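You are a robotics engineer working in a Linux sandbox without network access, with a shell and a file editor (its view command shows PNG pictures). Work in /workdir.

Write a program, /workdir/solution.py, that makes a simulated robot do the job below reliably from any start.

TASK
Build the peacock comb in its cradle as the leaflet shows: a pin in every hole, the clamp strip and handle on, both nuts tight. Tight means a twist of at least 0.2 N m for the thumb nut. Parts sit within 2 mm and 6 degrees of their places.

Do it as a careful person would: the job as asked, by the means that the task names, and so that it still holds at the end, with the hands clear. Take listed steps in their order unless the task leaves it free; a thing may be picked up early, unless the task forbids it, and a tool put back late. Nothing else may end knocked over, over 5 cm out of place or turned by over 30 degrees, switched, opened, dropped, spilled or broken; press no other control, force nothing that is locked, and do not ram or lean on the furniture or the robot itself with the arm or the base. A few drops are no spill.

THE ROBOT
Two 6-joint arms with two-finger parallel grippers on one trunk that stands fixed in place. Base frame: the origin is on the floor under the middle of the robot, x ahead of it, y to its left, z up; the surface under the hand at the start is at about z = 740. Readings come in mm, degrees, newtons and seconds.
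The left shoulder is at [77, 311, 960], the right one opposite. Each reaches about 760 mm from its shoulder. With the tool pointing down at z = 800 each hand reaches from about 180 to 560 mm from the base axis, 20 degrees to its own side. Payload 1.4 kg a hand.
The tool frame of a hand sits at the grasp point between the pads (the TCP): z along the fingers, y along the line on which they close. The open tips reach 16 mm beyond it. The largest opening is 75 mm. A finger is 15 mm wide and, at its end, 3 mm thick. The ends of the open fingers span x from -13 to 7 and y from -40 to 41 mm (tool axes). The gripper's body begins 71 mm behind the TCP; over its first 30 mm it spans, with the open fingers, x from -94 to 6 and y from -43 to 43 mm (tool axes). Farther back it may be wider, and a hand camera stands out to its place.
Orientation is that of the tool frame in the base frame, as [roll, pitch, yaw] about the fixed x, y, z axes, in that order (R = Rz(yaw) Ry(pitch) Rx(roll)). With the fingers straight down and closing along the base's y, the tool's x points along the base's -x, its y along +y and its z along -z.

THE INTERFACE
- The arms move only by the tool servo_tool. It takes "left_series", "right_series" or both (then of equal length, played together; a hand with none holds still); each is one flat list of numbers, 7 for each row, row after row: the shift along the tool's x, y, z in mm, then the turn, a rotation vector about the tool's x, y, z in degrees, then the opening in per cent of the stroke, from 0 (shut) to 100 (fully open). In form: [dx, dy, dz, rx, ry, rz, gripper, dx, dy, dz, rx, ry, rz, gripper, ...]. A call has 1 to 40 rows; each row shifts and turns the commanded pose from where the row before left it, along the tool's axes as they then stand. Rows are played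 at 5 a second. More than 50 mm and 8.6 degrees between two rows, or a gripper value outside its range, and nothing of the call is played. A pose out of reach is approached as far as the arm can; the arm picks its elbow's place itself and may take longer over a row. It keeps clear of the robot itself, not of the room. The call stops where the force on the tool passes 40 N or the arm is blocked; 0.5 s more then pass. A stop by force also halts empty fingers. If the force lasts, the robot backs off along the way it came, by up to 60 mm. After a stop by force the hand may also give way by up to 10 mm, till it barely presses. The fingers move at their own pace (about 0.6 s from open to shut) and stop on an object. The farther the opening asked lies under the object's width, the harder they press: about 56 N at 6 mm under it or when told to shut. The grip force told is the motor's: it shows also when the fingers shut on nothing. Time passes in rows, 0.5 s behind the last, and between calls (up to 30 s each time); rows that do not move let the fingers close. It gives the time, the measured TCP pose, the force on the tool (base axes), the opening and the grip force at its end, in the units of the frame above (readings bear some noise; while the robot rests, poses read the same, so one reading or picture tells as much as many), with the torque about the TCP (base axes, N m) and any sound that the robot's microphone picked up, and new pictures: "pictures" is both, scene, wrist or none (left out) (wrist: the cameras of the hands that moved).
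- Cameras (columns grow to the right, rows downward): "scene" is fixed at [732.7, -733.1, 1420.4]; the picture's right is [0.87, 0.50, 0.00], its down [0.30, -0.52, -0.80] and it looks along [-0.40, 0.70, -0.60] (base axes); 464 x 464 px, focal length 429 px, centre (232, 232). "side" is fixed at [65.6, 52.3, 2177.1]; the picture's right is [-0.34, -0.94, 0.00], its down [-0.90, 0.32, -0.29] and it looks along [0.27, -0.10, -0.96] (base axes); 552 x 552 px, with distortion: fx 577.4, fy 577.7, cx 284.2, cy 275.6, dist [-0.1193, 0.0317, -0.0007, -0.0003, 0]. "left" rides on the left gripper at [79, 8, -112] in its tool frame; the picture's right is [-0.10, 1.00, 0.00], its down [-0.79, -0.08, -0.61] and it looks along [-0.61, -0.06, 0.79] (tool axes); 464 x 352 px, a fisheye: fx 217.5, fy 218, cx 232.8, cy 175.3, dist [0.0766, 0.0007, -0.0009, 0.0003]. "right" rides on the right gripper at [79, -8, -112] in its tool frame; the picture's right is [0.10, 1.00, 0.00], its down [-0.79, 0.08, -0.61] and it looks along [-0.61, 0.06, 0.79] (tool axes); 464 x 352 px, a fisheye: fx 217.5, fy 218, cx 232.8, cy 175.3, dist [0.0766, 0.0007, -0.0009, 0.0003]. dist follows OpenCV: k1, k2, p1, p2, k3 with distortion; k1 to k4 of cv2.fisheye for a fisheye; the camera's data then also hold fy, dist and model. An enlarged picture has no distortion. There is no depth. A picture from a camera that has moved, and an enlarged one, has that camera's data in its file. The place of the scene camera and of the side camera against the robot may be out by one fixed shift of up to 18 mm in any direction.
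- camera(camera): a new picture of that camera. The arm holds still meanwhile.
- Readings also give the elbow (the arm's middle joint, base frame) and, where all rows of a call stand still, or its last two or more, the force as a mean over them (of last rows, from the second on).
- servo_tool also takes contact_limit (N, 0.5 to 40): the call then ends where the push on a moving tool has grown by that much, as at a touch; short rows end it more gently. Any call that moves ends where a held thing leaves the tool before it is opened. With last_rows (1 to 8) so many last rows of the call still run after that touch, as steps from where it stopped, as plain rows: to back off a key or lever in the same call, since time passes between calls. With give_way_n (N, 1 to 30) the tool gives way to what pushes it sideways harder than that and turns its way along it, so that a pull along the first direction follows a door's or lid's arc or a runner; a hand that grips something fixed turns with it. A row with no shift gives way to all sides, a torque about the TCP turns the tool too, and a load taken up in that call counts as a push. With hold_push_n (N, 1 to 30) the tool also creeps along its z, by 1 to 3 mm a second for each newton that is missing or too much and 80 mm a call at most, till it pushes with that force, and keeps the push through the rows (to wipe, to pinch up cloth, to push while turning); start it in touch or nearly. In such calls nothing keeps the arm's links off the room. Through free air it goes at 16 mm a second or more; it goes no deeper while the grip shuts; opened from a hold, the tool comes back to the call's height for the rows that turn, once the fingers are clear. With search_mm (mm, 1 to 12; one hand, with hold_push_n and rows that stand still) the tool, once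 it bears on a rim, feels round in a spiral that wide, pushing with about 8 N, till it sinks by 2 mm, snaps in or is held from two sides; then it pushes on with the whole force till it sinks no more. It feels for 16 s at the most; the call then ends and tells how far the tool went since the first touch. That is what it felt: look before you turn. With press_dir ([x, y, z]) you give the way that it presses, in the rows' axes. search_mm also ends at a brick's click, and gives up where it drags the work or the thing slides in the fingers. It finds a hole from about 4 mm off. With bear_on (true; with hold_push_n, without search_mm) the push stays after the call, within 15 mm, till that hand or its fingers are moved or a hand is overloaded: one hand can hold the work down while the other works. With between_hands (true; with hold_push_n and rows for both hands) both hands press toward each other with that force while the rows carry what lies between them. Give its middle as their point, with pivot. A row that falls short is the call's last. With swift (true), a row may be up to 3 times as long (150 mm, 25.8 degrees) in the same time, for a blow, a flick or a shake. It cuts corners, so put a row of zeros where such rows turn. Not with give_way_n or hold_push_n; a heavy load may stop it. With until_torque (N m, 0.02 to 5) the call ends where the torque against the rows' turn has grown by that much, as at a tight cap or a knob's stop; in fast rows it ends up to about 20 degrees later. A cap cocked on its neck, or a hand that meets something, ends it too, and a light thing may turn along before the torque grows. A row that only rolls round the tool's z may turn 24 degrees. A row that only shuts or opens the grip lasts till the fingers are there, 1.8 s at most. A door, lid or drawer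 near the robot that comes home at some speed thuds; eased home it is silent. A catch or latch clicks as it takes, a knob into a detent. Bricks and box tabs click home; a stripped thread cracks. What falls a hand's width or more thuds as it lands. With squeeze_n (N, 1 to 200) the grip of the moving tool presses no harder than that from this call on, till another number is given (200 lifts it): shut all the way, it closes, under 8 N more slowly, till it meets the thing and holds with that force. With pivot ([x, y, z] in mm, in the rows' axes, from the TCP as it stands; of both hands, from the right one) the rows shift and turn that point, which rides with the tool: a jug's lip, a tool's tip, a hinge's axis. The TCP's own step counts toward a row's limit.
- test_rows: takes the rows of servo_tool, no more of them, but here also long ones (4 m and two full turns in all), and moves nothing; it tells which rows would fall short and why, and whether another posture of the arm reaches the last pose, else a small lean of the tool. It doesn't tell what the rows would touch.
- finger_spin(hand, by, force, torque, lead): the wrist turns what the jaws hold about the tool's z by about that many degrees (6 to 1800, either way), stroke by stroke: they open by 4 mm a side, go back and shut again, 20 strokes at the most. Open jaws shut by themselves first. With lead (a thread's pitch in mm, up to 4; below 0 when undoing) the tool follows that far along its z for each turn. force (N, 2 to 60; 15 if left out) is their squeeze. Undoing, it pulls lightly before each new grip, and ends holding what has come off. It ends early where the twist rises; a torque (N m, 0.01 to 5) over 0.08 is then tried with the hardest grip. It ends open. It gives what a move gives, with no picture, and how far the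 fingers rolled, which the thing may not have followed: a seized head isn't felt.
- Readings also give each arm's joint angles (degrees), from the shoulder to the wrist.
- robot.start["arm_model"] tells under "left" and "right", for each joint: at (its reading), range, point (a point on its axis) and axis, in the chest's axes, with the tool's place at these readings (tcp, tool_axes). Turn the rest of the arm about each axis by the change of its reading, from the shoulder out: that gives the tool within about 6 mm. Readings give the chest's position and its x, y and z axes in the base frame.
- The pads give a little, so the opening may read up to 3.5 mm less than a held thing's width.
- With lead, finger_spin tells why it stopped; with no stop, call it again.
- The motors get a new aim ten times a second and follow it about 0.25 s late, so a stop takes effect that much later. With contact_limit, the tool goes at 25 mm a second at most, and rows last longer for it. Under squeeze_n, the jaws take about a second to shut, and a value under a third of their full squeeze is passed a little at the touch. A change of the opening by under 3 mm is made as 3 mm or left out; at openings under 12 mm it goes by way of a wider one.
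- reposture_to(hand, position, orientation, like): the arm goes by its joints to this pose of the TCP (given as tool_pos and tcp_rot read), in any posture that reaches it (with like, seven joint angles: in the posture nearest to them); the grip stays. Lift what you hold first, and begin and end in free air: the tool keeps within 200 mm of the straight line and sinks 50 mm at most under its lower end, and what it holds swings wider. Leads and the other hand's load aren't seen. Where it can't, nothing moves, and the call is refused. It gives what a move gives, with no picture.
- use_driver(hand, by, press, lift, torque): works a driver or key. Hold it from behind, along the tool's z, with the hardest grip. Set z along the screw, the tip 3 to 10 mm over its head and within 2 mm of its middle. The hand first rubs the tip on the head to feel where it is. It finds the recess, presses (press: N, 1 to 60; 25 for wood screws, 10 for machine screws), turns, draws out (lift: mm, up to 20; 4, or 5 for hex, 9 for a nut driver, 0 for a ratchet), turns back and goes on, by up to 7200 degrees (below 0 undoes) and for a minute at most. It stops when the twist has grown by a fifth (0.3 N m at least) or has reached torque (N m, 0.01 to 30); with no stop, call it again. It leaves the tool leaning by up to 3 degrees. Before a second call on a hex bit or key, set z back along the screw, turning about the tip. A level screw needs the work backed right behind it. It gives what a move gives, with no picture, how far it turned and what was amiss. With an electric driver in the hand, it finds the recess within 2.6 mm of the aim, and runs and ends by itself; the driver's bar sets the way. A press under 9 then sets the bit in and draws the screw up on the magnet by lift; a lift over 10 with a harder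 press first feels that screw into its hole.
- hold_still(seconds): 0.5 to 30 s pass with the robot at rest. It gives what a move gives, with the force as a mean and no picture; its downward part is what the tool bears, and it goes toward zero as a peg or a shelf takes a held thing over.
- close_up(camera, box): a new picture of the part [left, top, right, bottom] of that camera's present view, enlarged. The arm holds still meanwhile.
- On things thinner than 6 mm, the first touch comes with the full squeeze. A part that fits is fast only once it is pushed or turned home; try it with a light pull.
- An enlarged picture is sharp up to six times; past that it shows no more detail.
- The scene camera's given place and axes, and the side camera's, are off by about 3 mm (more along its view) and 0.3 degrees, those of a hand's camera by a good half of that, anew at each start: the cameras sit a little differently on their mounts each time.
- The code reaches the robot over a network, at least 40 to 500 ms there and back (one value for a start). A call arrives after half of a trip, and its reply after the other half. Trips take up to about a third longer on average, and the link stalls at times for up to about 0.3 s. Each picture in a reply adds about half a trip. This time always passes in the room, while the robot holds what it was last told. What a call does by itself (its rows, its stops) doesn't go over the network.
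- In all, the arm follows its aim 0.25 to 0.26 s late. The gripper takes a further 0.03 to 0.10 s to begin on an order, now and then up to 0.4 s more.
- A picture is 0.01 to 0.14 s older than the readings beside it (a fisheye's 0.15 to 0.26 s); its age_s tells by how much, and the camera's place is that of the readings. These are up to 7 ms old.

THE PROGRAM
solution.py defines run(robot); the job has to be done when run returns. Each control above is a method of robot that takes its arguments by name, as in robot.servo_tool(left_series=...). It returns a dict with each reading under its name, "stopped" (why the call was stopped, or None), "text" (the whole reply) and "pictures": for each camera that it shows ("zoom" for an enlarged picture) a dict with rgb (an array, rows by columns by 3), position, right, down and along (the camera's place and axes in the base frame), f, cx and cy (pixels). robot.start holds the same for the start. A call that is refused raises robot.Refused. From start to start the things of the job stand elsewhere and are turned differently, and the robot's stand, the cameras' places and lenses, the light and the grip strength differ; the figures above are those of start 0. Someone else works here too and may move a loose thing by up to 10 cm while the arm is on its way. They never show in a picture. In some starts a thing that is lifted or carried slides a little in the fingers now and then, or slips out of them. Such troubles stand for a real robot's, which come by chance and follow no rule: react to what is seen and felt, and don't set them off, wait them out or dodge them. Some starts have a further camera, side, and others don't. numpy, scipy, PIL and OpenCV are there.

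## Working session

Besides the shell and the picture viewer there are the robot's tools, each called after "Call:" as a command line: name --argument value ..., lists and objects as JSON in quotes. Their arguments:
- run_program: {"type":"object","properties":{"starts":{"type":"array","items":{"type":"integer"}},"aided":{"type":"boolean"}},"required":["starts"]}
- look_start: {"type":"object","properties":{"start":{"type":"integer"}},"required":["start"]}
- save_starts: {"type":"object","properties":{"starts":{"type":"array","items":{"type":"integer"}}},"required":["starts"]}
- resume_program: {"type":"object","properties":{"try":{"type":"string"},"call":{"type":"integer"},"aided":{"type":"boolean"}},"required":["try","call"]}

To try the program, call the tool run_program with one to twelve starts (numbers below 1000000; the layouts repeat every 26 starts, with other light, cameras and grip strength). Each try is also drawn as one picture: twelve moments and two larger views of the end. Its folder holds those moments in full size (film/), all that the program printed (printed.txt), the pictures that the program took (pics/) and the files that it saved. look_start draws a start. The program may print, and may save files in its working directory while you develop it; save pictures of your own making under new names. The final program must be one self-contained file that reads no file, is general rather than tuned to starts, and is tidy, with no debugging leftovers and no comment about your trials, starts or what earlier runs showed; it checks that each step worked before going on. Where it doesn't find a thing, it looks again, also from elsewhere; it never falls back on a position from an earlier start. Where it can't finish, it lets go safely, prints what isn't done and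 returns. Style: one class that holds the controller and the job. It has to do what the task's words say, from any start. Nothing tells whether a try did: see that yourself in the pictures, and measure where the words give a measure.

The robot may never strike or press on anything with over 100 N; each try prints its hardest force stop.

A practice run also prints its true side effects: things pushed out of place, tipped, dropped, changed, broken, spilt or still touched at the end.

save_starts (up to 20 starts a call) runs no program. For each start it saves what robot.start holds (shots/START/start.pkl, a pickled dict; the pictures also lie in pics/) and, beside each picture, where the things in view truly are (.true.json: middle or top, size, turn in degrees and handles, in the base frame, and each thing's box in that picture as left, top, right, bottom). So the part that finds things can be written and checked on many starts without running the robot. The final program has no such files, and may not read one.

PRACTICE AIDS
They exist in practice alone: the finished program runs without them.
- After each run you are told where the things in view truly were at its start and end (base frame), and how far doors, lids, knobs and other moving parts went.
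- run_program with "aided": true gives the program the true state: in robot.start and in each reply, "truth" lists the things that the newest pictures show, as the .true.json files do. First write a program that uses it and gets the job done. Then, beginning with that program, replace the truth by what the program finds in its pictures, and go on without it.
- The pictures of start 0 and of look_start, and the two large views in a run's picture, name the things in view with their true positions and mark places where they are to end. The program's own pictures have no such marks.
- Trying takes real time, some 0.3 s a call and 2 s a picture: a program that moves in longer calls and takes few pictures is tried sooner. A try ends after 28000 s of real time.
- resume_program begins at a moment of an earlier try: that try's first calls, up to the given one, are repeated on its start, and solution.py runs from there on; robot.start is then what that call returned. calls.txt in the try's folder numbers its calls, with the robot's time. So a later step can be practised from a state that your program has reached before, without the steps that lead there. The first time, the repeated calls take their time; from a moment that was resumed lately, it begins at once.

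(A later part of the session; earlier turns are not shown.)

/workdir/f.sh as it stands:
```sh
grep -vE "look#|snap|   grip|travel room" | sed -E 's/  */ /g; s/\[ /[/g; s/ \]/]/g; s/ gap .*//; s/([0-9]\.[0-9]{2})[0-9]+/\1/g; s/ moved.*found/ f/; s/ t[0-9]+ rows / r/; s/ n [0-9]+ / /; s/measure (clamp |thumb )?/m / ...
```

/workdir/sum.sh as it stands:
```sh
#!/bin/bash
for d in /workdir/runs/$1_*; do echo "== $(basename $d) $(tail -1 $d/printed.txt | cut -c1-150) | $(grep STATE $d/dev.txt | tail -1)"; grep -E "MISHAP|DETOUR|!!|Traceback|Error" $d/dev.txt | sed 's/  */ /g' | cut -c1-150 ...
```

Call:
run_program --starts '[22,48,74,24,50,76,20,21,43,47]' --aided true

```text
start 22: the program ran to its end; ended at 1925 s after 858 calls; force stops 0; side effects: none; picture: runs/048_start22/film.png
truly, at the start (base frame, mm): comb pin middle [531.0, 330.0, 788.0], turned -90.0 degrees; comb pin middle [531.0, 372.0, 788.0], turned -90.0 degrees; comb pin middle [531.0, 414.0, 788.0], turned -90.0 degrees; comb pin middle [531.0, 456.0, 788.0], turned -90.0 degrees; comb pin middle [531.0, -70.0, 788.0], turned -90.0 degrees; comb pin middle [531.0, -112.0, 788.0], turned -90.0 degrees; comb pin middle [531.0, -154.0, 788.0], turned -90.0 degrees; comb pin middle [531.0, -196.0, 788.0], turned -90.0 degrees; clamp strip middle [406.0, 330.0, 765.0], turned -90.0 degrees; comb handle middle [402.0, -204.0, 775.0], turned 108.0 degrees; thumb nut middle [473.0, 462.0, 760.0], turned 35.0 degrees; thumb nut middle [480.0, -213.0, 760.0], turned -125.0 degrees
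truly, at the end (base frame, mm): comb pin middle [501.0, 208.0, 790.0], turned -105.0 degrees; comb pin middle [500.0, 163.0, 790.0], turned -120.0 degrees; comb pin middle [522.0, 141.0, 790.0], turned -120.0 degrees; comb pin middle [522.0, 186.0, 790.0], turned -120.0 degrees; comb pin middle [500.0, 120.0, 790.0], turned -75.0 degrees; comb pin middle [500.0, 76.0, 790.0], turned -76.0 degrees; comb pin middle [522.0, 54.0, 790.0], turned -45.0 degrees; comb pin middle [522.0, 98.0, 790.0], turned -60.0 degrees; clamp strip middle [512.0, 130.0, 825.0], turned 90.0 degrees; comb handle middle [512.0, 131.0, 851.0], turned 90.0 degrees; thumb nut middle [511.0, 239.0, 839.0], turned -10.0 degrees; thumb nut middle [511.0, 23.0, 839.0], turned 145.0 degrees; comb bar middle [511.0, 131.0, 821.0], turned -90.0 degrees; kit board middle [481.0, 130.0, 773.0], turned -90.0 degrees
The comb is built and both nuts are tight.

start 48: the program ran to its end; ended at 919 s after 455 calls; force stops 0; side effects: none; picture: runs/048_start48/film.png
truly, at the start (base frame, mm): comb pin middle [531.0, 330.0, 788.0], turned -90.0 degrees; comb pin middle [531.0, 372.0, 788.0], turned -90.0 degrees; comb pin middle [531.0, 414.0, 788.0], turned -90.0 degrees; comb pin middle [531.0, 456.0, 788.0], turned -90.0 degrees; comb pin middle [531.0, -70.0, 788.0], turned -90.0 degrees; comb pin middle [531.0, -112.0, 788.0], turned -90.0 degrees; comb pin middle [531.0, -154.0, 788.0], turned -90.0 degrees; comb pin middle [531.0, -196.0, 788.0], turned -90.0 degrees; clamp strip middle [406.0, 330.0, 765.0], turned -90.0 degrees; comb handle middle [402.0, -204.0, 775.0], turned 108.0 degrees; thumb nut middle [473.0, 462.0, 760.0], turned 35.0 degrees; thumb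 nut middle [480.0, -213.0, 760.0], turned -125.0 degrees
truly, at the end (base frame, mm): comb pin middle [499.0, 206.0, 790.0], turned -106.0 degrees; comb pin middle [499.0, 162.0, 790.0], turned -120.0 degrees; comb pin middle [521.0, 140.0, 790.0], turned -120.0 degrees; comb pin middle [521.0, 185.0, 790.0], turned -120.0 degrees; comb pin middle [499.0, 119.0, 790.0], turned -75.0 degrees; comb pin middle [500.0, 75.0, 790.0], turned -75.0 degrees; comb pin middle [521.0, 52.0, 790.0], turned -45.0 degrees; comb pin middle [522.0, 97.0, 790.0], turned -60.0 degrees; clamp strip middle [511.0, 129.0, 825.0], turned 90.0 degrees; comb handle middle [511.0, 129.0, 851.0], turned 90.0 degrees; thumb nut middle [547.0, 419.0, 760.0], turned 34.0 degrees; thumb nut middle [480.0, -213.0, 760.0], turned -125.0 degrees; comb bar middle [510.0, 129.0, 821.0], turned -90.0 degrees; kit board middle [481.0, 130.0, 773.0], turned -90.0 degrees
Not done: the thumb nuts, tightening the nuts (the thumb nut lies where no hand can take it).

start 74: the program ran to its end; ended at 2102 s after 990 calls; force stops 0; side effects: none; picture: runs/048_start74/film.png
truly, at the start (base frame, mm): comb pin middle [531.0, 330.0, 788.0], turned -90.0 degrees; comb pin middle [531.0, 372.0, 788.0], turned -90.0 degrees; comb pin middle [531.0, 414.0, 788.0], turned -90.0 degrees; comb pin middle [531.0, 456.0, 788.0], turned -90.0 degrees; comb pin middle [531.0, -70.0, 788.0], turned -90.0 degrees; comb pin middle [531.0, -112.0, 788.0], turned -90.0 degrees; comb pin middle [531.0, -154.0, 788.0], turned -90.0 degrees; comb pin middle [531.0, -196.0, 788.0], turned -90.0 degrees; clamp strip middle [406.0, 330.0, 765.0], turned -90.0 degrees; comb handle middle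 [402.0, -204.0, 775.0], turned 108.0 degrees; thumb nut middle [473.0, 462.0, 760.0], turned 35.0 degrees; thumb nut middle [480.0, -213.0, 760.0], turned -125.0 degrees
truly, at the end (base frame, mm): comb pin middle [500.0, 207.0, 790.0], turned -105.0 degrees; comb pin middle [500.0, 163.0, 790.0], turned -120.0 degrees; comb pin middle [522.0, 141.0, 790.0], turned -120.0 degrees; comb pin middle [522.0, 185.0, 790.0], turned -120.0 degrees; comb pin middle [500.0, 119.0, 790.0], turned -76.0 degrees; comb pin middle [500.0, 75.0, 790.0], turned -75.0 degrees; comb pin middle [522.0, 53.0, 790.0], turned -46.0 degrees; comb pin middle [522.0, 97.0, 790.0], turned -61.0 degrees; clamp strip middle [512.0, 130.0, 825.0], turned 90.0 degrees; comb handle middle [512.0, 130.0, 851.0], turned 90.0 degrees; thumb nut middle [511.0, 238.0, 839.0], turned -39.0 degrees; thumb nut middle [510.0, 22.0, 839.0], turned 140.0 degrees; comb bar middle [511.0, 130.0, 821.0], turned -90.0 degrees; kit board middle [481.0, 130.0, 773.0], turned -90.0 degrees
The comb is built and both nuts are tight.

start 24: the program ran to its end; ended at 1856 s after 792 calls; force stops 0; side effects: none; picture: runs/048_start24/film.png
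truly, at the start (base frame, mm): comb pin middle [531.0, 230.0, 788.0], turned -90.0 degrees; comb pin middle [531.0, 272.0, 788.0], turned -90.0 degrees; comb pin middle [531.0, 314.0, 788.0], turned -90.0 degrees; comb pin middle [531.0, 356.0, 788.0], turned -90.0 degrees; comb pin middle [531.0, -170.0, 788.0], turned -90.0 degrees; comb pin middle [531.0, -212.0, 788.0], turned -90.0 degrees; comb pin middle [531.0, -254.0, 788.0], turned -90.0 degrees; comb pin middle [531.0, -296.0, 788.0], turned -90.0 degrees; clamp strip middle [406.0, 230.0, 765.0], turned -90.0 degrees; comb handle middle [359.0, -246.0, 775.0], turned 112.0 degrees; thumb nut middle [503.0, -131.0, 760.0], turned -30.0 degrees; thumb nut middle [342.0, 27.0, 760.0], turned 90.0 degrees
truly, at the end (base frame, mm): comb pin middle [501.0, 108.0, 790.0], turned -105.0 degrees; comb pin middle [500.0, 63.0, 790.0], turned -120.0 degrees; comb pin middle [522.0, 41.0, 790.0], turned -120.0 degrees; comb pin middle [523.0, 85.0, 790.0], turned -120.0 degrees; comb pin middle [500.0, 20.0, 790.0], turned -75.0 degrees; comb pin middle [499.0, -24.0, 790.0], turned -75.0 degrees; comb pin middle [522.0, -46.0, 790.0], turned -75.0 degrees; comb pin middle [522.0, -2.0, 790.0], turned -61.0 degrees; clamp strip middle [511.0, 31.0, 825.0], turned -90.0 degrees; comb handle middle [512.0, 31.0, 851.0], turned -90.0 degrees; thumb nut middle [510.0, -78.0, 839.0], turned -119.0 degrees; thumb nut middle [512.0, 138.0, 839.0], turned 66.0 degrees
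The comb is built and both nuts are tight.

start 50: the program ran to its end; ended at 1585 s after 811 calls; force stops 1, the hardest at 41 N; side effects: none; picture: runs/048_start50/film.png
truly, at the start (base frame, mm): comb pin middle [531.0, 230.0, 788.0], turned -90.0 degrees; comb pin middle [531.0, 272.0, 788.0], turned -90.0 degrees; comb pin middle [531.0, 314.0, 788.0], turned -90.0 degrees; comb pin middle [531.0, 356.0, 788.0], turned -90.0 degrees; comb pin middle [531.0, -170.0, 788.0], turned -90.0 degrees; comb pin middle [531.0, -212.0, 788.0], turned -90.0 degrees; comb pin middle [531.0, -254.0, 788.0], turned -90.0 degrees; comb pin middle [531.0, -296.0, 788.0], turned -90.0 degrees; clamp strip middle [406.0, 230.0, 765.0], turned -90.0 degrees; comb handle middle [359.0, -246.0, 775.0], turned 112.0 degrees; thumb nut middle [503.0, -131.0, 760.0], turned -30.0 degrees; thumb nut middle [342.0, 27.0, 760.0], turned 90.0 degrees; comb bar middle [511.0, 30.0, 821.0], turned -90.0 degrees; kit board middle [481.0, 30.0, 773.0], turned -90.0 degrees
truly, at the end (base frame, mm): comb pin middle [500.0, 106.0, 790.0], turned -104.0 degrees; comb pin middle [499.0, 62.0, 790.0], turned -120.0 degrees; comb pin middle [521.0, 40.0, 790.0], turned -120.0 degrees; comb pin middle [521.0, 84.0, 790.0], turned -120.0 degrees; comb pin middle [500.0, 19.0, 790.0], turned -74.0 degrees; comb pin middle [499.0, -26.0, 790.0], turned -75.0 degrees; comb pin middle [521.0, -47.0, 790.0], turned -74.0 degrees; comb pin middle [521.0, -3.0, 790.0], turned -60.0 degrees; clamp strip middle [511.0, 29.0, 825.0], turned -90.0 degrees; comb handle middle [511.0, 30.0, 851.0], turned -90.0 degrees; thumb nut middle [510.0, -79.0, 839.0], turned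 -117.0 degrees; thumb nut middle [510.0, 137.0, 839.0], turned 52.0 degrees
Not done: tightening the nuts (the fingers do not get hold of the thumb nut).

start 76: the program ran to its end; ended at 1729 s after 790 calls; force stops 0; side effects: none; picture: runs/048_start76/film.png
truly, at the start (base frame, mm): comb pin middle [531.0, 230.0, 788.0], turned -90.0 degrees; comb pin middle [531.0, 272.0, 788.0], turned -90.0 degrees; comb pin middle [531.0, 314.0, 788.0], turned -90.0 degrees; comb pin middle [531.0, 356.0, 788.0], turned -90.0 degrees; comb pin middle [531.0, -170.0, 788.0], turned -90.0 degrees; comb pin middle [531.0, -212.0, 788.0], turned -90.0 degrees; comb pin middle [531.0, -254.0, 788.0], turned -90.0 degrees; comb pin middle [531.0, -296.0, 788.0], turned -90.0 degrees; clamp strip middle [406.0, 230.0, 765.0], turned -90.0 degrees; comb handle middle [359.0, -246.0, 775.0], turned 112.0 degrees; thumb nut middle [503.0, -131.0, 760.0], turned -30.0 degrees; thumb nut middle [342.0, 27.0, 760.0], turned 90.0 degrees
truly, at the end (base frame, mm): comb pin middle [500.0, 107.0, 790.0], turned -105.0 degrees; comb pin middle [500.0, 64.0, 790.0], turned -120.0 degrees; comb pin middle [522.0, 41.0, 790.0], turned -120.0 degrees; comb pin middle [522.0, 85.0, 790.0], turned -120.0 degrees; comb pin middle [500.0, 20.0, 790.0], turned -75.0 degrees; comb pin middle [500.0, -24.0, 790.0], turned -75.0 degrees; comb pin middle [521.0, -46.0, 790.0], turned -75.0 degrees; comb pin middle [522.0, -2.0, 790.0], turned -61.0 degrees; clamp strip middle [511.0, 31.0, 825.0], turned -90.0 degrees; comb handle middle [511.0, 31.0, 851.0], turned -90.0 degrees; thumb nut middle [510.0, -77.0, 839.0], turned -122.0 degrees; thumb nut middle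 [511.0, 139.0, 839.0], turned 63.0 degrees
The comb is built and both nuts are tight.

start 20: the program ran to its end; ended at 1678 s after 747 calls; force stops 0; side effects: none; picture: runs/048_start20/film.png
truly, at the start (base frame, mm): comb pin middle [531.0, 230.0, 788.0], turned -90.0 degrees; comb pin middle [531.0, 272.0, 788.0], turned -90.0 degrees; comb pin middle [531.0, 314.0, 788.0], turned -90.0 degrees; comb pin middle [531.0, 356.0, 788.0], turned -90.0 degrees; comb pin middle [531.0, -170.0, 788.0], turned -90.0 degrees; comb pin middle [531.0, -212.0, 788.0], turned -90.0 degrees; comb pin middle [531.0, -254.0, 788.0], turned -90.0 degrees; comb pin middle [531.0, -296.0, 788.0], turned -90.0 degrees; clamp strip middle [406.0, 230.0, 765.0], turned -90.0 degrees; comb handle middle [403.0, -194.0, 775.0], turned -105.0 degrees; thumb nut middle [479.0, 295.0, 760.0], turned -65.0 degrees; thumb nut middle [445.0, 14.0, 760.0], turned 38.0 degrees; comb bar middle [511.0, 30.0, 821.0], turned -90.0 degrees; kit board middle [481.0, 30.0, 773.0], turned -90.0 degrees
truly, at the end (base frame, mm): comb pin middle [501.0, 107.0, 790.0], turned -106.0 degrees; comb pin middle [500.0, 63.0, 790.0], turned -119.0 degrees; comb pin middle [522.0, 41.0, 790.0], turned -120.0 degrees; comb pin middle [522.0, 85.0, 790.0], turned -120.0 degrees; comb pin middle [500.0, 19.0, 790.0], turned -74.0 degrees; comb pin middle [500.0, -25.0, 790.0], turned -75.0 degrees; comb pin middle [522.0, -47.0, 790.0], turned -75.0 degrees; comb pin middle [522.0, -3.0, 790.0], turned -60.0 degrees; clamp strip middle [511.0, 30.0, 825.0], turned -90.0 degrees; comb handle middle [512.0, 30.0, 851.0], turned -90.0 degrees; thumb nut middle [510.0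, -78.0, 839.0], turned 155.0 degrees; thumb nut middle [512.0, 138.0, 839.0], turned -24.0 degrees
The comb is built and both nuts are tight.

start 21: the program ran to its end; ended at 1748 s after 931 calls; force stops 0; side effects: none; picture: runs/048_start21/film.png
truly, at the start (base frame, mm): comb pin middle [531.0, 230.0, 788.0], turned -90.0 degrees; comb pin middle [531.0, 272.0, 788.0], turned -90.0 degrees; comb pin middle [531.0, 314.0, 788.0], turned -90.0 degrees; comb pin middle [531.0, 356.0, 788.0], turned -90.0 degrees; comb pin middle [531.0, -170.0, 788.0], turned -90.0 degrees; comb pin middle [531.0, -212.0, 788.0], turned -90.0 degrees; comb pin middle [531.0, -254.0, 788.0], turned -90.0 degrees; comb pin middle [531.0, -296.0, 788.0], turned -90.0 degrees; clamp strip middle [406.0, 230.0, 765.0], turned -90.0 degrees; comb handle middle [493.0, -380.0, 770.0], turned -22.0 degrees; thumb nut middle [460.0, -204.0, 760.0], turned -24.0 degrees; thumb nut middle [317.0, 107.0, 747.0], turned 40.0 degrees
truly, at the end (base frame, mm): comb pin middle [500.0, 108.0, 790.0], turned -105.0 degrees; comb pin middle [500.0, 64.0, 790.0], turned -120.0 degrees; comb pin middle [522.0, 42.0, 790.0], turned -120.0 degrees; comb pin middle [522.0, 86.0, 790.0], turned -120.0 degrees; comb pin middle [500.0, 20.0, 790.0], turned -60.0 degrees; comb pin middle [500.0, -24.0, 790.0], turned -75.0 degrees; comb pin middle [522.0, -2.0, 790.0], turned -61.0 degrees; clamp strip middle [511.0, 30.0, 825.0], turned -90.0 degrees; comb handle middle [511.0, 30.0, 851.0], turned 90.0 degrees; thumb nut middle [510.0, -77.0, 839.0], turned -116.0 degrees; thumb nut middle [512.0, 139.0, 839.0], turned -13.0 degrees
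The comb is built and both nuts are tight.

start 43: the program ran to its end; ended at 1865 s after 800 calls; force stops 0; side effects: none; picture: runs/048_start43/film.png
truly, at the start (base frame, mm): comb pin middle [531.0, 130.0, 788.0], turned -90.0 degrees; comb pin middle [531.0, 172.0, 788.0], turned -90.0 degrees; comb pin middle [531.0, 214.0, 788.0], turned -90.0 degrees; comb pin middle [531.0, 256.0, 788.0], turned -90.0 degrees; comb pin middle [531.0, -270.0, 788.0], turned -90.0 degrees; comb pin middle [531.0, -312.0, 788.0], turned -90.0 degrees; comb pin middle [531.0, -354.0, 788.0], turned -90.0 degrees; comb pin middle [531.0, -396.0, 788.0], turned -90.0 degrees; clamp strip middle [406.0, 130.0, 765.0], turned -90.0 degrees; comb handle middle [302.0, -217.0, 751.0], turned 91.0 degrees; thumb nut middle [358.0, -14.0, 760.0], turned -8.0 degrees; thumb nut middle [465.0, -136.0, 760.0], turned 36.0 degrees
truly, at the end (base frame, mm): comb pin middle [501.0, 8.0, 790.0], turned -106.0 degrees; comb pin middle [500.0, -36.0, 790.0], turned -105.0 degrees; comb pin middle [500.0, -80.0, 790.0], turned -60.0 degrees; comb pin middle [500.0, -124.0, 790.0], turned -61.0 degrees; comb pin middle [521.0, -146.0, 790.0], turned -76.0 degrees; comb pin middle [522.0, -102.0, 790.0], turned -45.0 degrees; clamp strip middle [511.0, -69.0, 825.0], turned -90.0 degrees; comb handle middle [511.0, -69.0, 851.0], turned -90.0 degrees; thumb nut middle [511.0, 38.0, 839.0], turned -53.0 degrees; thumb nut middle [510.0, -178.0, 839.0], turned -67.0 degrees
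The comb is built and both nuts are tight.

start 47: the program ran to its end; ended at 1711 s after 835 calls; force stops 0; side effects: none; picture: runs/048_start47/film.png
truly, at the start (base frame, mm): comb pin middle [531.0, 230.0, 788.0], turned -90.0 degrees; comb pin middle [531.0, 272.0, 788.0], turned -90.0 degrees; comb pin middle [531.0, 314.0, 788.0], turned -90.0 degrees; comb pin middle [531.0, 356.0, 788.0], turned -90.0 degrees; comb pin middle [531.0, -170.0, 788.0], turned -90.0 degrees; comb pin middle [531.0, -212.0, 788.0], turned -90.0 degrees; comb pin middle [531.0, -254.0, 788.0], turned -90.0 degrees; comb pin middle [531.0, -296.0, 788.0], turned -90.0 degrees; clamp strip middle [406.0, 230.0, 765.0], turned -90.0 degrees; comb handle middle [493.0, -380.0, 770.0], turned -22.0 degrees; thumb nut middle [460.0, -204.0, 760.0], turned -24.0 degrees; thumb nut middle [317.0, 107.0, 747.0], turned 40.0 degrees; comb bar middle [511.0, 30.0, 821.0], turned -90.0 degrees; kit board middle [481.0, 30.0, 773.0], turned -90.0 degrees
truly, at the end (base frame, mm): comb pin middle [501.0, 108.0, 790.0], turned -105.0 degrees; comb pin middle [500.0, 64.0, 790.0], turned -120.0 degrees; comb pin middle [522.0, 41.0, 790.0], turned -120.0 degrees; comb pin middle [523.0, 85.0, 790.0], turned -120.0 degrees; comb pin middle [500.0, 20.0, 790.0], turned -59.0 degrees; comb pin middle [499.0, -25.0, 790.0], turned -75.0 degrees; comb pin middle [522.0, -46.0, 790.0], turned -75.0 degrees; comb pin middle [522.0, -2.0, 790.0], turned -61.0 degrees; clamp strip middle [511.0, 30.0, 825.0], turned -90.0 degrees; comb handle middle [512.0, 31.0, 851.0], turned 90.0 degrees; thumb nut middle [510.0, -78.0, 839.0], turned -80.0 degrees; thumb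 nut middle [512.0, 138.0, 839.0], turned -17.0 degrees
The comb is built and both nuts are tight.
```

```bash
cd /workdir; ./sum.sh 048 10; n=$(grep -n '!! call' runs/048_start50/dev.txt | head -1 | cut -d: -f1); grep -n '!! call' runs/048_start50/dev.txt | cut -c1-400
```

```text
== 048_start20 The comb is built and both nuts are tight. | STATE 745 cpu 114 real 1506
== 048_start21 The comb is built and both nuts are tight. | STATE 929 cpu 152 real 1689
MISHAP the handle does not go in
 !! call 884 servo_tool None ["left hand out of reach, approached as far as the arm can: row 1 (row 1: the arm can't take that pose from this posture;
 !! call 911 servo_tool None ["left hand out of reach, approached as far as the arm can: row 1 (row 1: the arm can't take that pose from this posture;
== 048_start22 The comb is built and both nuts are tight. | STATE 856 cpu 140 real 1729
 !! call 10 servo_tool None ['right hand out of reach, approached as far as the arm can: row 9 (row 9: the arm would meet the other arm; short by 4.0 
 !! call 11 servo_tool None ['left hand out of reach, approached as far as the arm can: row 1 (row 1: the arm would meet the other arm; short by 3.0 m
MISHAP the thumb nut is not where it was
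== 048_start24 The comb is built and both nuts are tight. | STATE 790 cpu 165 real 1686
MISHAP the thumb nut is not where it was
MISHAP the thumb nut is not where it was
== 048_start43 The comb is built and both nuts are tight. | STATE 798 cpu 133 real 1625
 !! call 756 servo_tool None ["left hand out of reach, approached as far as the arm can: row 1 (row 1: the arm can't take that pose from this posture;
 !! call 781 servo_tool None ["left hand out of reach, approached as far as the arm can: row 1 (row 1: the arm can't take that pose from this posture;
== 048_start47 The comb is built and both nuts are tight. | STATE 833 cpu 137 real 1602
PLAN thumb nut DETOUR left 0.4127875643520641 42 [ 0.26 -0.03 -0.97] [ 0.24 0. -0.97] [-55. 280. 754.]
MISHAP the thumb nut is not where it was
 !! call 788 servo_tool None ["left hand out of reach, approached as far as the arm can: row 1 (row 1: the arm can't take that pose from this posture;
 !! call 814 servo_tool None ["left hand out of reach, approached as far as the arm can: row 1 (row 1: the arm can't take that pose from this posture;
== 048_start48 Not done: the thumb nuts, tightening the nuts (the thumb nut lies where no hand can take it). | STATE 305 cpu 56 real 469
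MISHAP the thumb nut is not where it was
PLAN thumb nut DETOUR right 0.5938677711126135 42 [-0.41 0. -0.91] [ 0.36 0.62 -0.69] [-105.63 -1.08 755.05]
MISHAP the fingers missed the thumb nut
== 048_start50 Not done: tightening the nuts (the fingers do not get hold of the thumb nut). | STATE 724 cpu 137 real 1375
 !! call 505 servo_tool stopped in row 10 (right hand): the force on the tool passed its limit at 41 N (the readings are from after the stop); the com
 !! call 784 servo_tool stopped in row 5 (right hand): the held thing left the tool; the commanded pose is now the measured one ['stopped in row 5 (ri
== 048_start74 The comb is built and both nuts are tight. | STATE 988 cpu 156 real 1842
== 048_start76 The comb is built and both nuts are tight. | STATE 788 cpu 160 real 1648
1059:  !! call 505 servo_tool stopped in row 10 (right hand): the force on the tool passed its limit at 41 N (the readings are from after the stop); the commanded pose is now the measured one ['stopped in row 10 (right hand): the force on the tool passed its limit at 41 N (the readings are from after the stop); the commanded pose is now the measured one']
1513:  !! call 784 servo_tool stopped in row 5 (right hand): the held thing left the tool; the commanded pose is now the measured one ['stopped in row 5 (right hand): the held thing left the tool; the commanded pose is now the measured one']
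```

```bash
cd /workdir; grep -vE "snap" runs/048_start50/dev.txt | tail -62 | ./f.sh 200
```

```text
#770 l r0 at [-2.5 107.8 851.3] err [-1.2 1.5 -1.2 0.7 0.5 -2.3] dq F [2.1, -1.0, -0.2] [0.02, 0.01, 0.06]
#771 l r2 at [-4.1 103.3 850.4] err [-2.2 -2. -3.5 0. 0.6 -0.2] dq [0.5 2.3 -4.8 7. 2.9 16.3] F [-4.8, 2.1, 0.2] [-0.05, 0.01, -0.02]
#772 l r0 at [-4.2 103.4 850.7] err [-0.2 0.1 0.3 0.1 0. -0.] dq F [-3.3, 3.2, 0.4] [-0.05, -0.02, -0.03]
#773 l r3 at [-4.9 102.9 884.1] err [-0.9 -0.3 -6.6 0.1 0.6 0.] dq [-0. -1.1 -7.1 8.3 -0. -0.] F [0.2, 0.6, -1.3] [0.02, 0.0, -0.04]
SWEEP right 4.18 15 [0.06 0.47 -0.88]
#774 r r4 at [0.8 -113.2 881.6] err [2. -0.7 3.3 0.1 -0.2 -0.1] dq [0.2 -0.3 3.9 -4.1 -0. -0.] F [4.3, 1.3, 1.0] [0.02, 0.04, -0.01]
#775 r r6 at [-1.1 -112. 854.7] err [0.1 0.6 1.4 0.1 -0.3 0.1] dq [0.1 0.7 5.1 -5.6 -0. 0.] F [-0.6, -0.1, 1.4] [0.02, 0.03, -0.02]
 m nut [-0.64 -107.93 831.45] [-0. -0. 1.] f 0.25 1 merit 0.25
 seen z -0.23
#777 r r0 at [-2. -112. 853.9] err [-0.9 -0. -0.8 -0. 0.2 0.1] dq F [-0.9, -1.5, 2.7] [0.03, 0.09, 0.03]
#778 r r1 at [-2.2 -113.3 854.7] err [0.4 -1.4 0.9 -0.1 -0.6 2.2] dq [0.4 -2.4 4.5 -5.5 2.4 8.7] F [4.6, 0.5, -0.5] [-0.02, 0.1, 0.47]
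#779 r r1 at [-2.6 -112.1 854.6] err [0.6 -0.5 0.8 0.1 -0.6 1.9] dq [0.6 -1.8 3.8 -5.2 3.3 10.9] F [3.4, 0.5, 0.3] [0.02, 0.14, 0.39]
#780 r r1 at [-2. -110.5 854.2] err [1.8 0.9 0.5 0.5 -0.8 1.4] dq [0.7 -1.3 2.8 -3.9 3.9 10.3] F [5.1, 1.6, -0.8] [0.08, 0.05, 0.22]
#781 r r1 at [-1.1 -109. 854.] err [3.2 2. 0.3 0.6 -1. 1.2] dq [0.7 -1. 1.9 -2.2 4.3 9.5] F [4.3, 1.6, -1.0] [0.06, 0.12, 0.21]
#782 r r1 at [-1.5 -108.9 853.7] err [3.2 1.7 0. 0.5 -1.1 2.4] dq [0.7 -0.8 1.4 -1. 4.5 9.] F [5.3, 1.4, -0.3] [-0.02, 0.09, 0.36]
#783 r r1 at [-1. -107.7 854.7] err [4.2 2.3 1.1 0.5 -1.3 2.1] dq [0.8 -0.5 0.7 -0.1 5.1 10.] F [4.9, 2.0, -1.9] [-0.06, 0.06, 0.38]
 !! call 784 servo_tool stopped in row 5 (right hand): the held thing left the tool; the commanded pose is now the measured one ['stopped in row 5 (right hand): the held thing left the tool; the comma
#784 r r1 at [9.8 -102.5 861.6] err [15.2 7. 8.1 2.1 -3.3 0.4] dq [0.8 -0.1 0.1 1. 5. 9.7] F [-0.5, -0.2, -0.5] [0.04, -0.03, -0.03]
STROKE r 56 [0.27 0.3 0.2 0.16 0.25 0.29 0.03] z 831.68
#785 r r0 at [9.7 -102.5 861.6] err [-0.1 -0. 0. -0. 0. 0.] dq F [1.8, 0.8, 0.2] [0.01, -0.03, 0.02]
#787 r r7 at [-1.1 -113.2 852.6] err [0.2 -0.8 -0.5 0.1 0.2 -0.3] dq [-3.8 8.6 -16. 24.2 -23.3 -56.3] F [-4.8, -1.1, -0.3] [-0.01, -0.02, -0.04]
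#788 r r0 at [-1.7 -113.3 852.3] err [-0.6 -0.1 -0.3 -0. 0.1 0.1] dq F [-4.5, -0.3, -0.7] [-0.01, -0.05, -0.05]
#789 r r3 at [-1.6 -113.7 890.4] err [-0.1 -0.4 -2. -0.1 0.2 -0.] dq [-0. -0.9 -7.4 8.4 -0. -0.] F [-0.9, -0.1, -2.1] [0.03, -0.05, -0.06]
SWEEP left 5.87 18 [0.27 0.26 -0.93]
#790 l r3 at [-2.6 105.2 871.2] err [-0.7 -0.2 -7.6 0.2 0.6 0.2] dq [-0.3 -0.8 3. -3.2 0.3 -0.1] F [2.8, -1.8, 1.1] [0.01, 0.04, 0.01]
#791 l r4 at [-1.7 105. 847.4] err [0.1 -0.3 -6.5 0.3 0.9 -0.2] dq [-0. 0. 4. -4.8 0. -0.2] F [2.4, -1.8, 4.7] [-0.08, 0.01, 0.02]
 m nut [-0.08 107.93 832.21] [-0.01 0. 1.] f 0.38 1 merit 0.38
 seen z 0.39
#793 l r1 at [-2. 105.3 848.1] err [0.5 -0. -5.8 0.2 0.3 0.] dq [0. -0.8 0. 0.6 0. 0.] F [1.3, 0.6, 1.7] [-0.02, -0.08, 0.0]
#794 l r1 at [-2. 105.2 848.3] err [0.4 -0.2 -5.6 0.1 0.3 -0.] dq [0. -0.7 0. 0.4 0. 0.] F [0.5, 0.1, 0.6] [0.02, -0.08, -0.02]
#795 l r1 at [-2. 105.3 848.4] err [0.4 -0. -5.5 0.1 0.3 0.1] dq [0. -0.7 0. 0.4 0. 0.] F [2.4, -1.0, -0.3] [-0.02, -0.04, -0.02]
#796 l r1 at [-3.1 105.9 849.] err [-0.6 0.3 -12.9 0.3 0.9 -0.1] dq [0. -1.8 0.2 0.7 0.1 0.2] F [3.6, -1.8, -0.6] [0.0, 0.0, -0.02]
#797 l r2 at [-1.5 105.2 848.3] err [1. -0.3 -5.6 0.1 0.3 -0.1] dq [0. -1. 0.8 -0.6 0. 0.1] F [4.0, -3.0, 1.2] [0.0, 0.04, 0.0]
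#798 l r1 at [-2.1 105.3 848.2] err [0.3 -0.3 -5.7 0.1 0.3 -0.] dq [0. -0.7 0. 0.6 0. 0.] F [3.0, -2.4, 0.5] [0.0, -0.05, 0.0]
#799 l r2 at [0. 105.1 850.1] err [1.7 -0.4 -3.5 0. -0. 0.2] dq [0. -0.7 0. 0. 0. -1.3] F [2.3, -0.2, 0.8] [0.02, 0.01, 0.07]
#800 l r2 at [-2.6 105.2 849.3] err [-0.3 -0.4 -4.6 0.1 0.2 0.1] dq [0. -0.5 0. 1. 0. 1.2] F [-0.2, -0.4, -0.8] [-0.02, 0.02, -0.02]
#801 l r1 at [-4.3 105.9 851.5] err [-1.8 0.4 -10.4 0.3 0.9 0.1] dq [-0. -1.2 -0.8 1.4 0. -0.2] F [0.1, -0.3, -1.2] [-0.04, -0.02, 0.03]
#802 l r1 at [-2. 105.2 849.] err [0.5 -0.3 -4.8 0.1 0.3 0.1] dq [-0. -0.7 0.8 -1.1 0. -0.1] F [2.5, -1.1, 0.4] [-0.03, 0.01, -0.01]
#803 l r2 at [-1. 105.2 848.7] err [0.8 -0.3 -5. -0. 0.1 -0.1] dq [0. -0.6 0. 0. 0. -1.4] F [3.2, -1.8, -0.5] [0.0, 0.04, -0.04]
#804 l r2 at [-1.8 105.2 848.6] err [0.7 -0.3 -5.3 -0. 0.1 0.4] dq [0. -0.7 0. 0.8 0. 1.1] F [1.6, -0.4, -0.5] [0.0, -0.05, 0.01]
#805 l r1 at [-2.7 105.7 848.1] err [-0.1 0.1 -5.7 0.1 0.3 0.1] dq [0. -0.7 0. 0.4 0. -0.3] F [5.0, -2.0, -0.3] [0.03, 0.06, 0.01]
#806 l r1 at [-5.2 106.5 853.1] err [-2.7 0.9 -8.7 0.3 0.9 0.2] dq [0. -0.9 -1.6 2.2 0.1 -0.1] F [-0.9, 0.1, -1.2] [-0.02, -0.01, -0.01]
#807 l r1 at [-3.1 105.3 848.3] err [-0.6 -0.2 -5.6 -0. 0.2 0.1] dq [-0. -0.3 0.5 -1.1 0. -0.2] F [2.8, -1.7, 0.5] [0.09, 0.03, 0.0]
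#808 l r0 at [-3.1 105.3 848.3] err [-0. 0. 0. 0. 0. 0.] dq F [2.1, -1.5, -0.1] [0.01, 0.04, 0.01]
#809 l r3 at [-3.8 105.3 881.5] err [-0.7 0. -6.8 0.3 0.7 0.] dq [-0. -1.4 -6.8 8.1 -0. -0.] F [-0.4, 0.0, -1.9] [0.01, -0.02, 0.0]
#810 l r27 at [-224.4 407.4 997.2] err [-1.3 -1.2 -2.8 0.8 0.8 -0.1] dq [-53.4 -50.1 41.3 3.1 -24.5 -86.2] F [2.7, 0.4, 1.2] [0.05, -0.02, 0.07]
#811 r r17 at [-225.3 -471.5 1002.1] err [-1.3 -0.2 2.1 -0.1 -0.2 0.2] dq [-52.1 -51.8 47.5 5.8 19.1 37.1] F [1.9, -0.9, 0.7] [0.01, 0.01, 0.04]
```

```bash
cd /workdir; sed -n 1040,1110p runs/048_start50/dev.txt | grep -v snap | ./f.sh 215
```

```text
 m nut [0.27 107.73 832.5] [-0. 0. 1.] f 0.40 1 merit 0.40
 seen z 0.45
#499 l r0 at [-2.6 105.6 854.6] err [0.2 0.1 0.5 0. -0.1 0.] dq F [-4.0, 1.2, -0.3] [-0.06, 0.01, -0.04]
#500 l r3 at [-1.8 105.4 893.6] err [0.9 -0.3 -1.1 -0.1 0.1 0.1] dq [-0. -1.3 -6.9 8.2 -0. -0.1] F [-0.7, -0.5, -2.0] [0.02, -0.02, 0.05]
 sits 53.52 -84.86 2.85
PLAN thumb nut direct right 4.12 31 [0.66 0.19 -0.73] [0.62 0.36 -0.69] [0. -108. 838.]
#501 r r25 at [-13.3 -162.3 814.5] err [1.3 1.6 2.3 -0. 0. -0.1] dq [52.1 35.4 10.4 -75.8 9.1 25.9] F [0.1, -0.2, 3.0] [-0.03, 0.02, 0.03]
 m nut [-8.35 -161.01 753.16] [0.02 -0.01 1.] f 0.40 1 merit 0.40
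#503 r r2 at [-13.2 -162.8 812.3] err [2.1 0.7 24.4 -0.3 -1.9 -0.5] dq [0.2 3.4 3.8 -9. 0.5 -0.4] F [-14.3, -3.0, 18.7] [-0.2, -0.25, -0.22]
 m nut [-8.71 -161.05 753.07] [0.01 -0.01 1.] f 0.37 1 merit 0.37
 !! call 505 servo_tool stopped in row 10 (right hand): the force on the tool passed its limit at 41 N (the readings are from after the stop); the commanded pose is now the measured one ['stopped in row 10 (right ha
#505 r r8 at [-15.5 -164.1 811.1] err [0.3 -0.8 38.2 -0.6 -2. -0.7] dq [-0.4 6.3 0.3 -5. -1.4 0.1] F [-1.2, 0.0, 0.9] [-0.06, 0.03, -0.03]
#507 r r7 at [-17.6 -162.1 771.7] err [0.2 1.6 0. 0.2 -0.1 0.3] dq [0. 6.4 0. -4.9 -0.4 0.] F [0.3, -0.3, 1.7] [-0.01, 0.04, 0.0]
#508 r r2 at [-17.4 -164. 771.3] err [-0.6 -0.3 -0.3 -0.4 -0. -0.3] dq [-0.6 0. 0. 0. -1.1 0.3] F [-0.3, 0.2, 0.5] [-0.05, -0.04, 0.01]
#509 r r1 at [-15. -163.1 772.8] err [1.2 0.4 0.6 0.1 -0.3 0.] dq [0. 0. 0. -0.4 0. 0.] F [0.1, 0.0, -0.6] [-0.04, 0.04, 0.01]
#510 r r0 at [-15.3 -163.1 772.6] err [-0.3 -0. -0.2 -0. 0.1 0.] dq F [0.5, -0.1, -0.4] [-0.02, -0.01, 0.0]
#512 r r4 at [-15.6 -166. 798.5] err [-1.1 -1.6 -2.4 -0.1 0.1 -0.2] dq [-0.1 -4.7 -0.6 5.3 -0.1 -0.1] F [0.8, 0.2, -2.2] [0.02, -0.01, 0.01]
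#513 r r11 at [-6.2 -114.8 879.8] err [-0.9 -2.7 -1.3 -0.1 0.4 -0.4] dq [3.4 -5.8 -13.5 18.2 -7.9 -8.7] F [-3.1, -2.0, -0.1] [0.0, 0.0, -0.05]
#514 l r25 at [-126.3 7.1 966.] err [-0.6 -1.6 -4.9 0.3 0.7 -0.1] dq [15.4 -36.4 42.1 -34. -24.4 -70.8] F [2.6, -1.5, 1.2] [0.05, 0.07, 0.04]
 m nut [0.53 -110.61 860.19] [-0.01 -0. 1.] f 0.37 2 merit 0.37
 miss 6.56
#517 r r2 at [-5.3 -111.7 870.5] err [-0.1 -0.3 -1.7 -0.1 0. -0.1] dq [0. 1.2 0. -1.1 -0.8 0.] F [-1.3, -1.0, 0.2] [-0.06, 0.01, -0.04]
 m nut [1.9 -107.68 851.25] [0. -0.01 1.] f 0.34 2 merit 0.34
 miss 1.31
#521 r r5 at [-6.8 -112.4 859.9] err [-0. 0.1 0.8 -0. 0. -0.] dq [0. 1.4 0. 0. 0. 0.] F [-1.4, -0.9, -0.8] [-0.01, 0.0, 0.0]
 m nut [-0.86 -108.96 839.95] [0.03 0. 1.] f 0.32 2 merit 0.32
 entered 1.29 -6.34
#524 r r1 at [-6.6 -111.9 858.] err [-0.2 -0.5 0.2 0.1 0.4 -0.1] dq [0.3 -0.2 1.7 -2.9 0.7 -0.2] F [3.0, 1.2, -1.2] [0.06, 0.17, 0.02]
 m nut [-0.34 -108.39 838.15] [0. -0.01 1.] f 0.33 2 merit 0.33
#527 r r0 at [-7. -111.9 858.3] err [-0.4 -0. 0.3 0.2 -0.4 0.] dq F [3.2, 0.9, -0.5] [0.01, 0.09, -0.01]
#528 r r3 at [-6.1 -111.5 898.9] err [0.9 0.4 0.7 0.1 -0.2 0.1] dq [-0. -4. -4. 8. -0. -0.] F [-0.7, 0.6, -2.4] [0.03, -0.08, -0.02]
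 m nut [-0.13 -108.18 837.97] [-0. -0.01 1.] f 0.40 2 merit 0.40
 sits 0.22 -0.02 0.60
```

```bash
cd /workdir; grep -E "^#[0-9]+ l " runs/048_start50/dev.txt | awk '{n=substr($1,2)+0; if ((n>470 && n<530) || (n>690 && n<775)) print}' | grep -v "rows 0" | ./f.sh 130 | awk 'NR%2==0' | head -40; grep -n "limits" src/*.py | cut -c1-170; grep STROKE runs/048_start50/dev.txt | tail -9 | cut -c1-150
```

```text
#472 l r1 at [-3.1 110.1 855.2] err [-0.1 0.1 0. -0.1 0.2 0.3] dq [-0.3 0.3 -0.5 1. -2.8 -8.] F [-5.0, 0.8, 0.3] [0.0, -0.12, 0.06
#474 l r1 at [-2.4 110.8 855.1] err [-0.1 0.1 -0. -0.2 0.1 0.1] dq [-0.2 1.1 -2. 2.9 -2.4 -8.2] F [-4.3, 0.2, 0.8] [0.05, -0.09, 0
#476 l r1 at [-1.7 111.1 855.3] err [-0.3 0.1 0.3 0. 0.4 -0.] dq [-0.2 1.3 -2.4 3.6 -1.8 -8.6] F [-4.7, 0.1, 0.9] [0.05, -0.11, 0.
#478 l r1 at [-1.1 111.4 855.2] err [-0.6 0.2 0.3 0.1 0.2 -0.] dq [-0.2 1.9 -3.4 4.5 -1.2 -8.9] F [-4.9, 0.4, -0.4] [0.0, -0.06, 0
#483 l r1 at [-2.8 105.8 855.3] err [0. 0.3 -0.2 0. -0.2 0.2] dq [-0.2 -1.6 3. -4.2 -1.5 -8.5] F [1.1, -1.5, 0.0] [0.06, -0.03, 0.
#485 l r1 at [-3.4 106.7 855.1] err [-0.1 0.3 -0.4 -0. -0.1 0.] dq [-0.3 -1. 1.9 -2.9 -2.3 -8.5] F [1.6, -0.9, -1.0] [0.08, -0.1, 
#487 l r1 at [-3.2 107.4 855.3] err [0.3 0. -0.1 -0.1 -0.2 0.] dq [-0.3 -0.8 1.4 -2.1 -2.7 -8.2] F [3.9, -2.1, -0.3] [0.11, 0.07, 
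#489 l r1 at [-3. 108.2 855.2] err [0.5 -0.1 -0.1 -0.2 0.1 0.4] dq [-0.3 -0.4 0.8 -1. -2.9 -7.9] F [2.8, -2.8, -0.5] [0.07, -0.05,
#491 l r1 at [-3. 108.9 854.9] err [0.1 -0.2 -0.3 -0.2 0. 0.2] dq [-0.4 0. -0.1 0.2 -3.2 -8.4] F [-1.6, 0.5, -0.6] [0.0, -0.03, 0.
#493 l r1 at [-2. 109.4 855.4] err [0.5 -0.5 0.3 -0.1 0.2 0.2] dq [-0.4 0.4 -0.7 1.3 -2.8 -8.] F [-2.1, -0.8, 1.5] [0.11, 0.03, 0.
#495 l r1 at [-1.6 110.2 855.6] err [0.2 -0.3 0.6 0. 0. 0.4] dq [-0.4 1.1 -2. 2.9 -2.6 -8.5] F [-1.8, -1.1, 0.2] [0.04, 0.1, 0.07]
#500 l r3 at [-1.8 105.4 893.6] err [0.9 -0.3 -1.1 -0.1 0.1 0.1] dq [-0. -1.3 -6.9 8.2 -0. -0.1] F [-0.7, -0.5, -2.0] [0.02, -0.02
#725 l r26 at [-2.6 103.7 872.9] err [-0.5 -1.7 -6.2 -0. 0.4 -0.1] dq [-15.7 37.1 -39.7 31.4 25.3 71.1] F [0.5, 0.0, 1.2] [0.0, 0.
#728 l r1 at [-2.5 105.2 851.3] err [-0.6 -0. -2.7 -0. 0.4 0.1] dq [0. -0.4 0. 0. 0.3 -0.4] F [-0.5, 0.5, -1.7] [-0.05, 0.0, 0.04]
#730 l r1 at [-2.6 104.9 851.8] err [-0.5 -0.1 -2.3 0.1 0.3 0.2] dq [0. -0.3 0. 0. 0. -0.2] F [-2.3, 0.2, -1.3] [-0.02, -0.01, 0.0
#732 l r1 at [-2.1 105.4 852.3] err [-0.4 0.1 -1.7 0. 0.2 0.1] dq [0. -0.2 0. 0. 0. -0.2] F [-1.0, 0.8, -0.8] [-0.04, 0.01, 0.01]
#734 l r1 at [-1.1 104.8 852.6] err [0.8 -0.3 -1.5 -0. -0.1 0.] dq [0. -0.2 0. 0. 0. 0.] F [1.8, -1.1, -1.1] [0.0, -0.05, 0.02]
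#737 l r1 at [-2.5 106.2 851.9] err [0.4 -0.3 -0.7 -0.1 -0.1 0.4] dq [-0.2 -1.7 3.1 -4.2 -1.8 -9.] F [3.5, -1.8, 0.7] [0.05, 0.02,
#739 l r1 at [-2.4 106.7 851.8] err [0.9 -0.7 -0.7 -0.2 0.1 1.3] dq [-0.4 -1. 1.6 -2.4 -2.9 -9.2] F [3.2, -1.4, 0.9] [-0.11, -0.08
#741 l r1 at [-2.4 107.5 851.6] err [0.9 -0.9 -0.8 -0.5 0.1 1.6] dq [-0.4 -0.8 1.4 -1.7 -3.1 -9.4] F [2.3, -1.6, 2.2] [-0.05, 0.06
#743 l r1 at [-2.3 107.9 851.6] err [0.9 -1.4 -0.7 -0.7 0.1 2.4] dq [-0.5 -0.5 0.7 -0.6 -3.5 -10.] F [2.5, -1.5, 0.4] [-0.09, 0.04
#746 l r9 at [-4.6 102.3 850.2] err [-2.5 -3.1 -3.7 -0.2 0.8 -0.5] dq [2.7 6.9 -13.6 19.3 22.6 73.2] F [-4.1, 2.4, 0.1] [-0.05, 0.
#761 l r4 at [-2.8 104.6 875.3] err [-0.7 -0.8 -3.6 -0. 0.3 -0.2] dq [-0.3 -1.1 3.6 -3.6 0.7 0.1] F [3.4, -1.2, -0.2] [-0.04, 0.05
#764 l r1 at [-2.4 105.7 851.3] err [-0.7 0.5 -2.6 0.2 0.4 -0.2] dq [0. -0.5 0. 0. 0. -0.4] F [0.7, -0.5, -0.5] [0.0, 0.02, 0.04]
#766 l r1 at [-1.6 105.3 853.5] err [0.1 0. -0.4 0.1 0.2 -0.] dq [0. -0.2 0. 0. 0. 0.4] F [2.3, -0.2, -1.3] [0.02, 0.06, 0.01]
#769 l r1 at [-1.2 106.4 852.5] err [1.3 0.1 -0.9 -0.5 -0.6 2.8] dq [-0.1 -1.3 2.3 -3.5 -1.9 -9.8] F [2.0, -1.9, 0.9] [0.1, 0.08, 
#773 l r3 at [-4.9 102.9 884.1] err [-0.9 -0.3 -6.6 0.1 0.6 0.] dq [-0. -1.1 -7.1 8.3 -0. -0.] F [0.2, 0.6, -1.3] [0.02, 0.0, -0.0
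src/d_arm.py:13:        zero=np.array(model['at'])[JOINTS], limits=np.array(model['range'])[JOINTS],
src/d_arm.py:32:    low, high = chain.limits[:, 0] + margin, chain.limits[:, 1] - margin
src/e_ctrl.py:101:    def play(self, hand, path=(), gap=None, picture=False, free=True, **limits):
src/e_ctrl.py:115:            command = np.clip(q + lead, *hand.chain.limits.T)
src/e_ctrl.py:120:        ran = self.send(hand, aims, picture, limits)
src/e_ctrl.py:125:    def send(self, hand, aims, picture, limits):
src/e_ctrl.py:141:                                          pictures='wrist' if picture and not rows else 'none', **limits)
src/f_job.py:18:        spare = np.minimum(q - hand.chain.limits[:, 0], hand.chain.limits[:, 1] - q)
STROKE r 112 [-0.01 -0.04] z 833.04
STROKE r 112 [-0.01  0.02  0.01  0.01 -0.02  0.    0.    0.01 -0.02  0.    0.01 -0.02 -0.03 -0.03] z 832.73
STROKE r 111 [-0.02  0.01 -0.03 -0.02  0.    0.01  0.    0.03 -0.    0.01  0.04 -0.01 -0.   -0.  ] z 832.42
STROKE r 111 [-0.03 -0.02 -0.02 -0.    0.01 -0.    0.02  0.02  0.06  0.07  0.06  0.06  0.09  0.08] z 832.11
STROKE r 14 [0.05 0.12] z 831.80
STROKE l 69 [0.04 0.05 0.1  0.13 0.14 0.2  0.24 0.32 0.37] z 832.05
STROKE r 29 [0.11 0.25 0.3  0.36] z 831.76
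STROKE l 13 [0.11 0.33] z 831.86
STROKE r 56 [0.27 0.3  0.2  0.16 0.25 0.29 0.03] z 831.68
```

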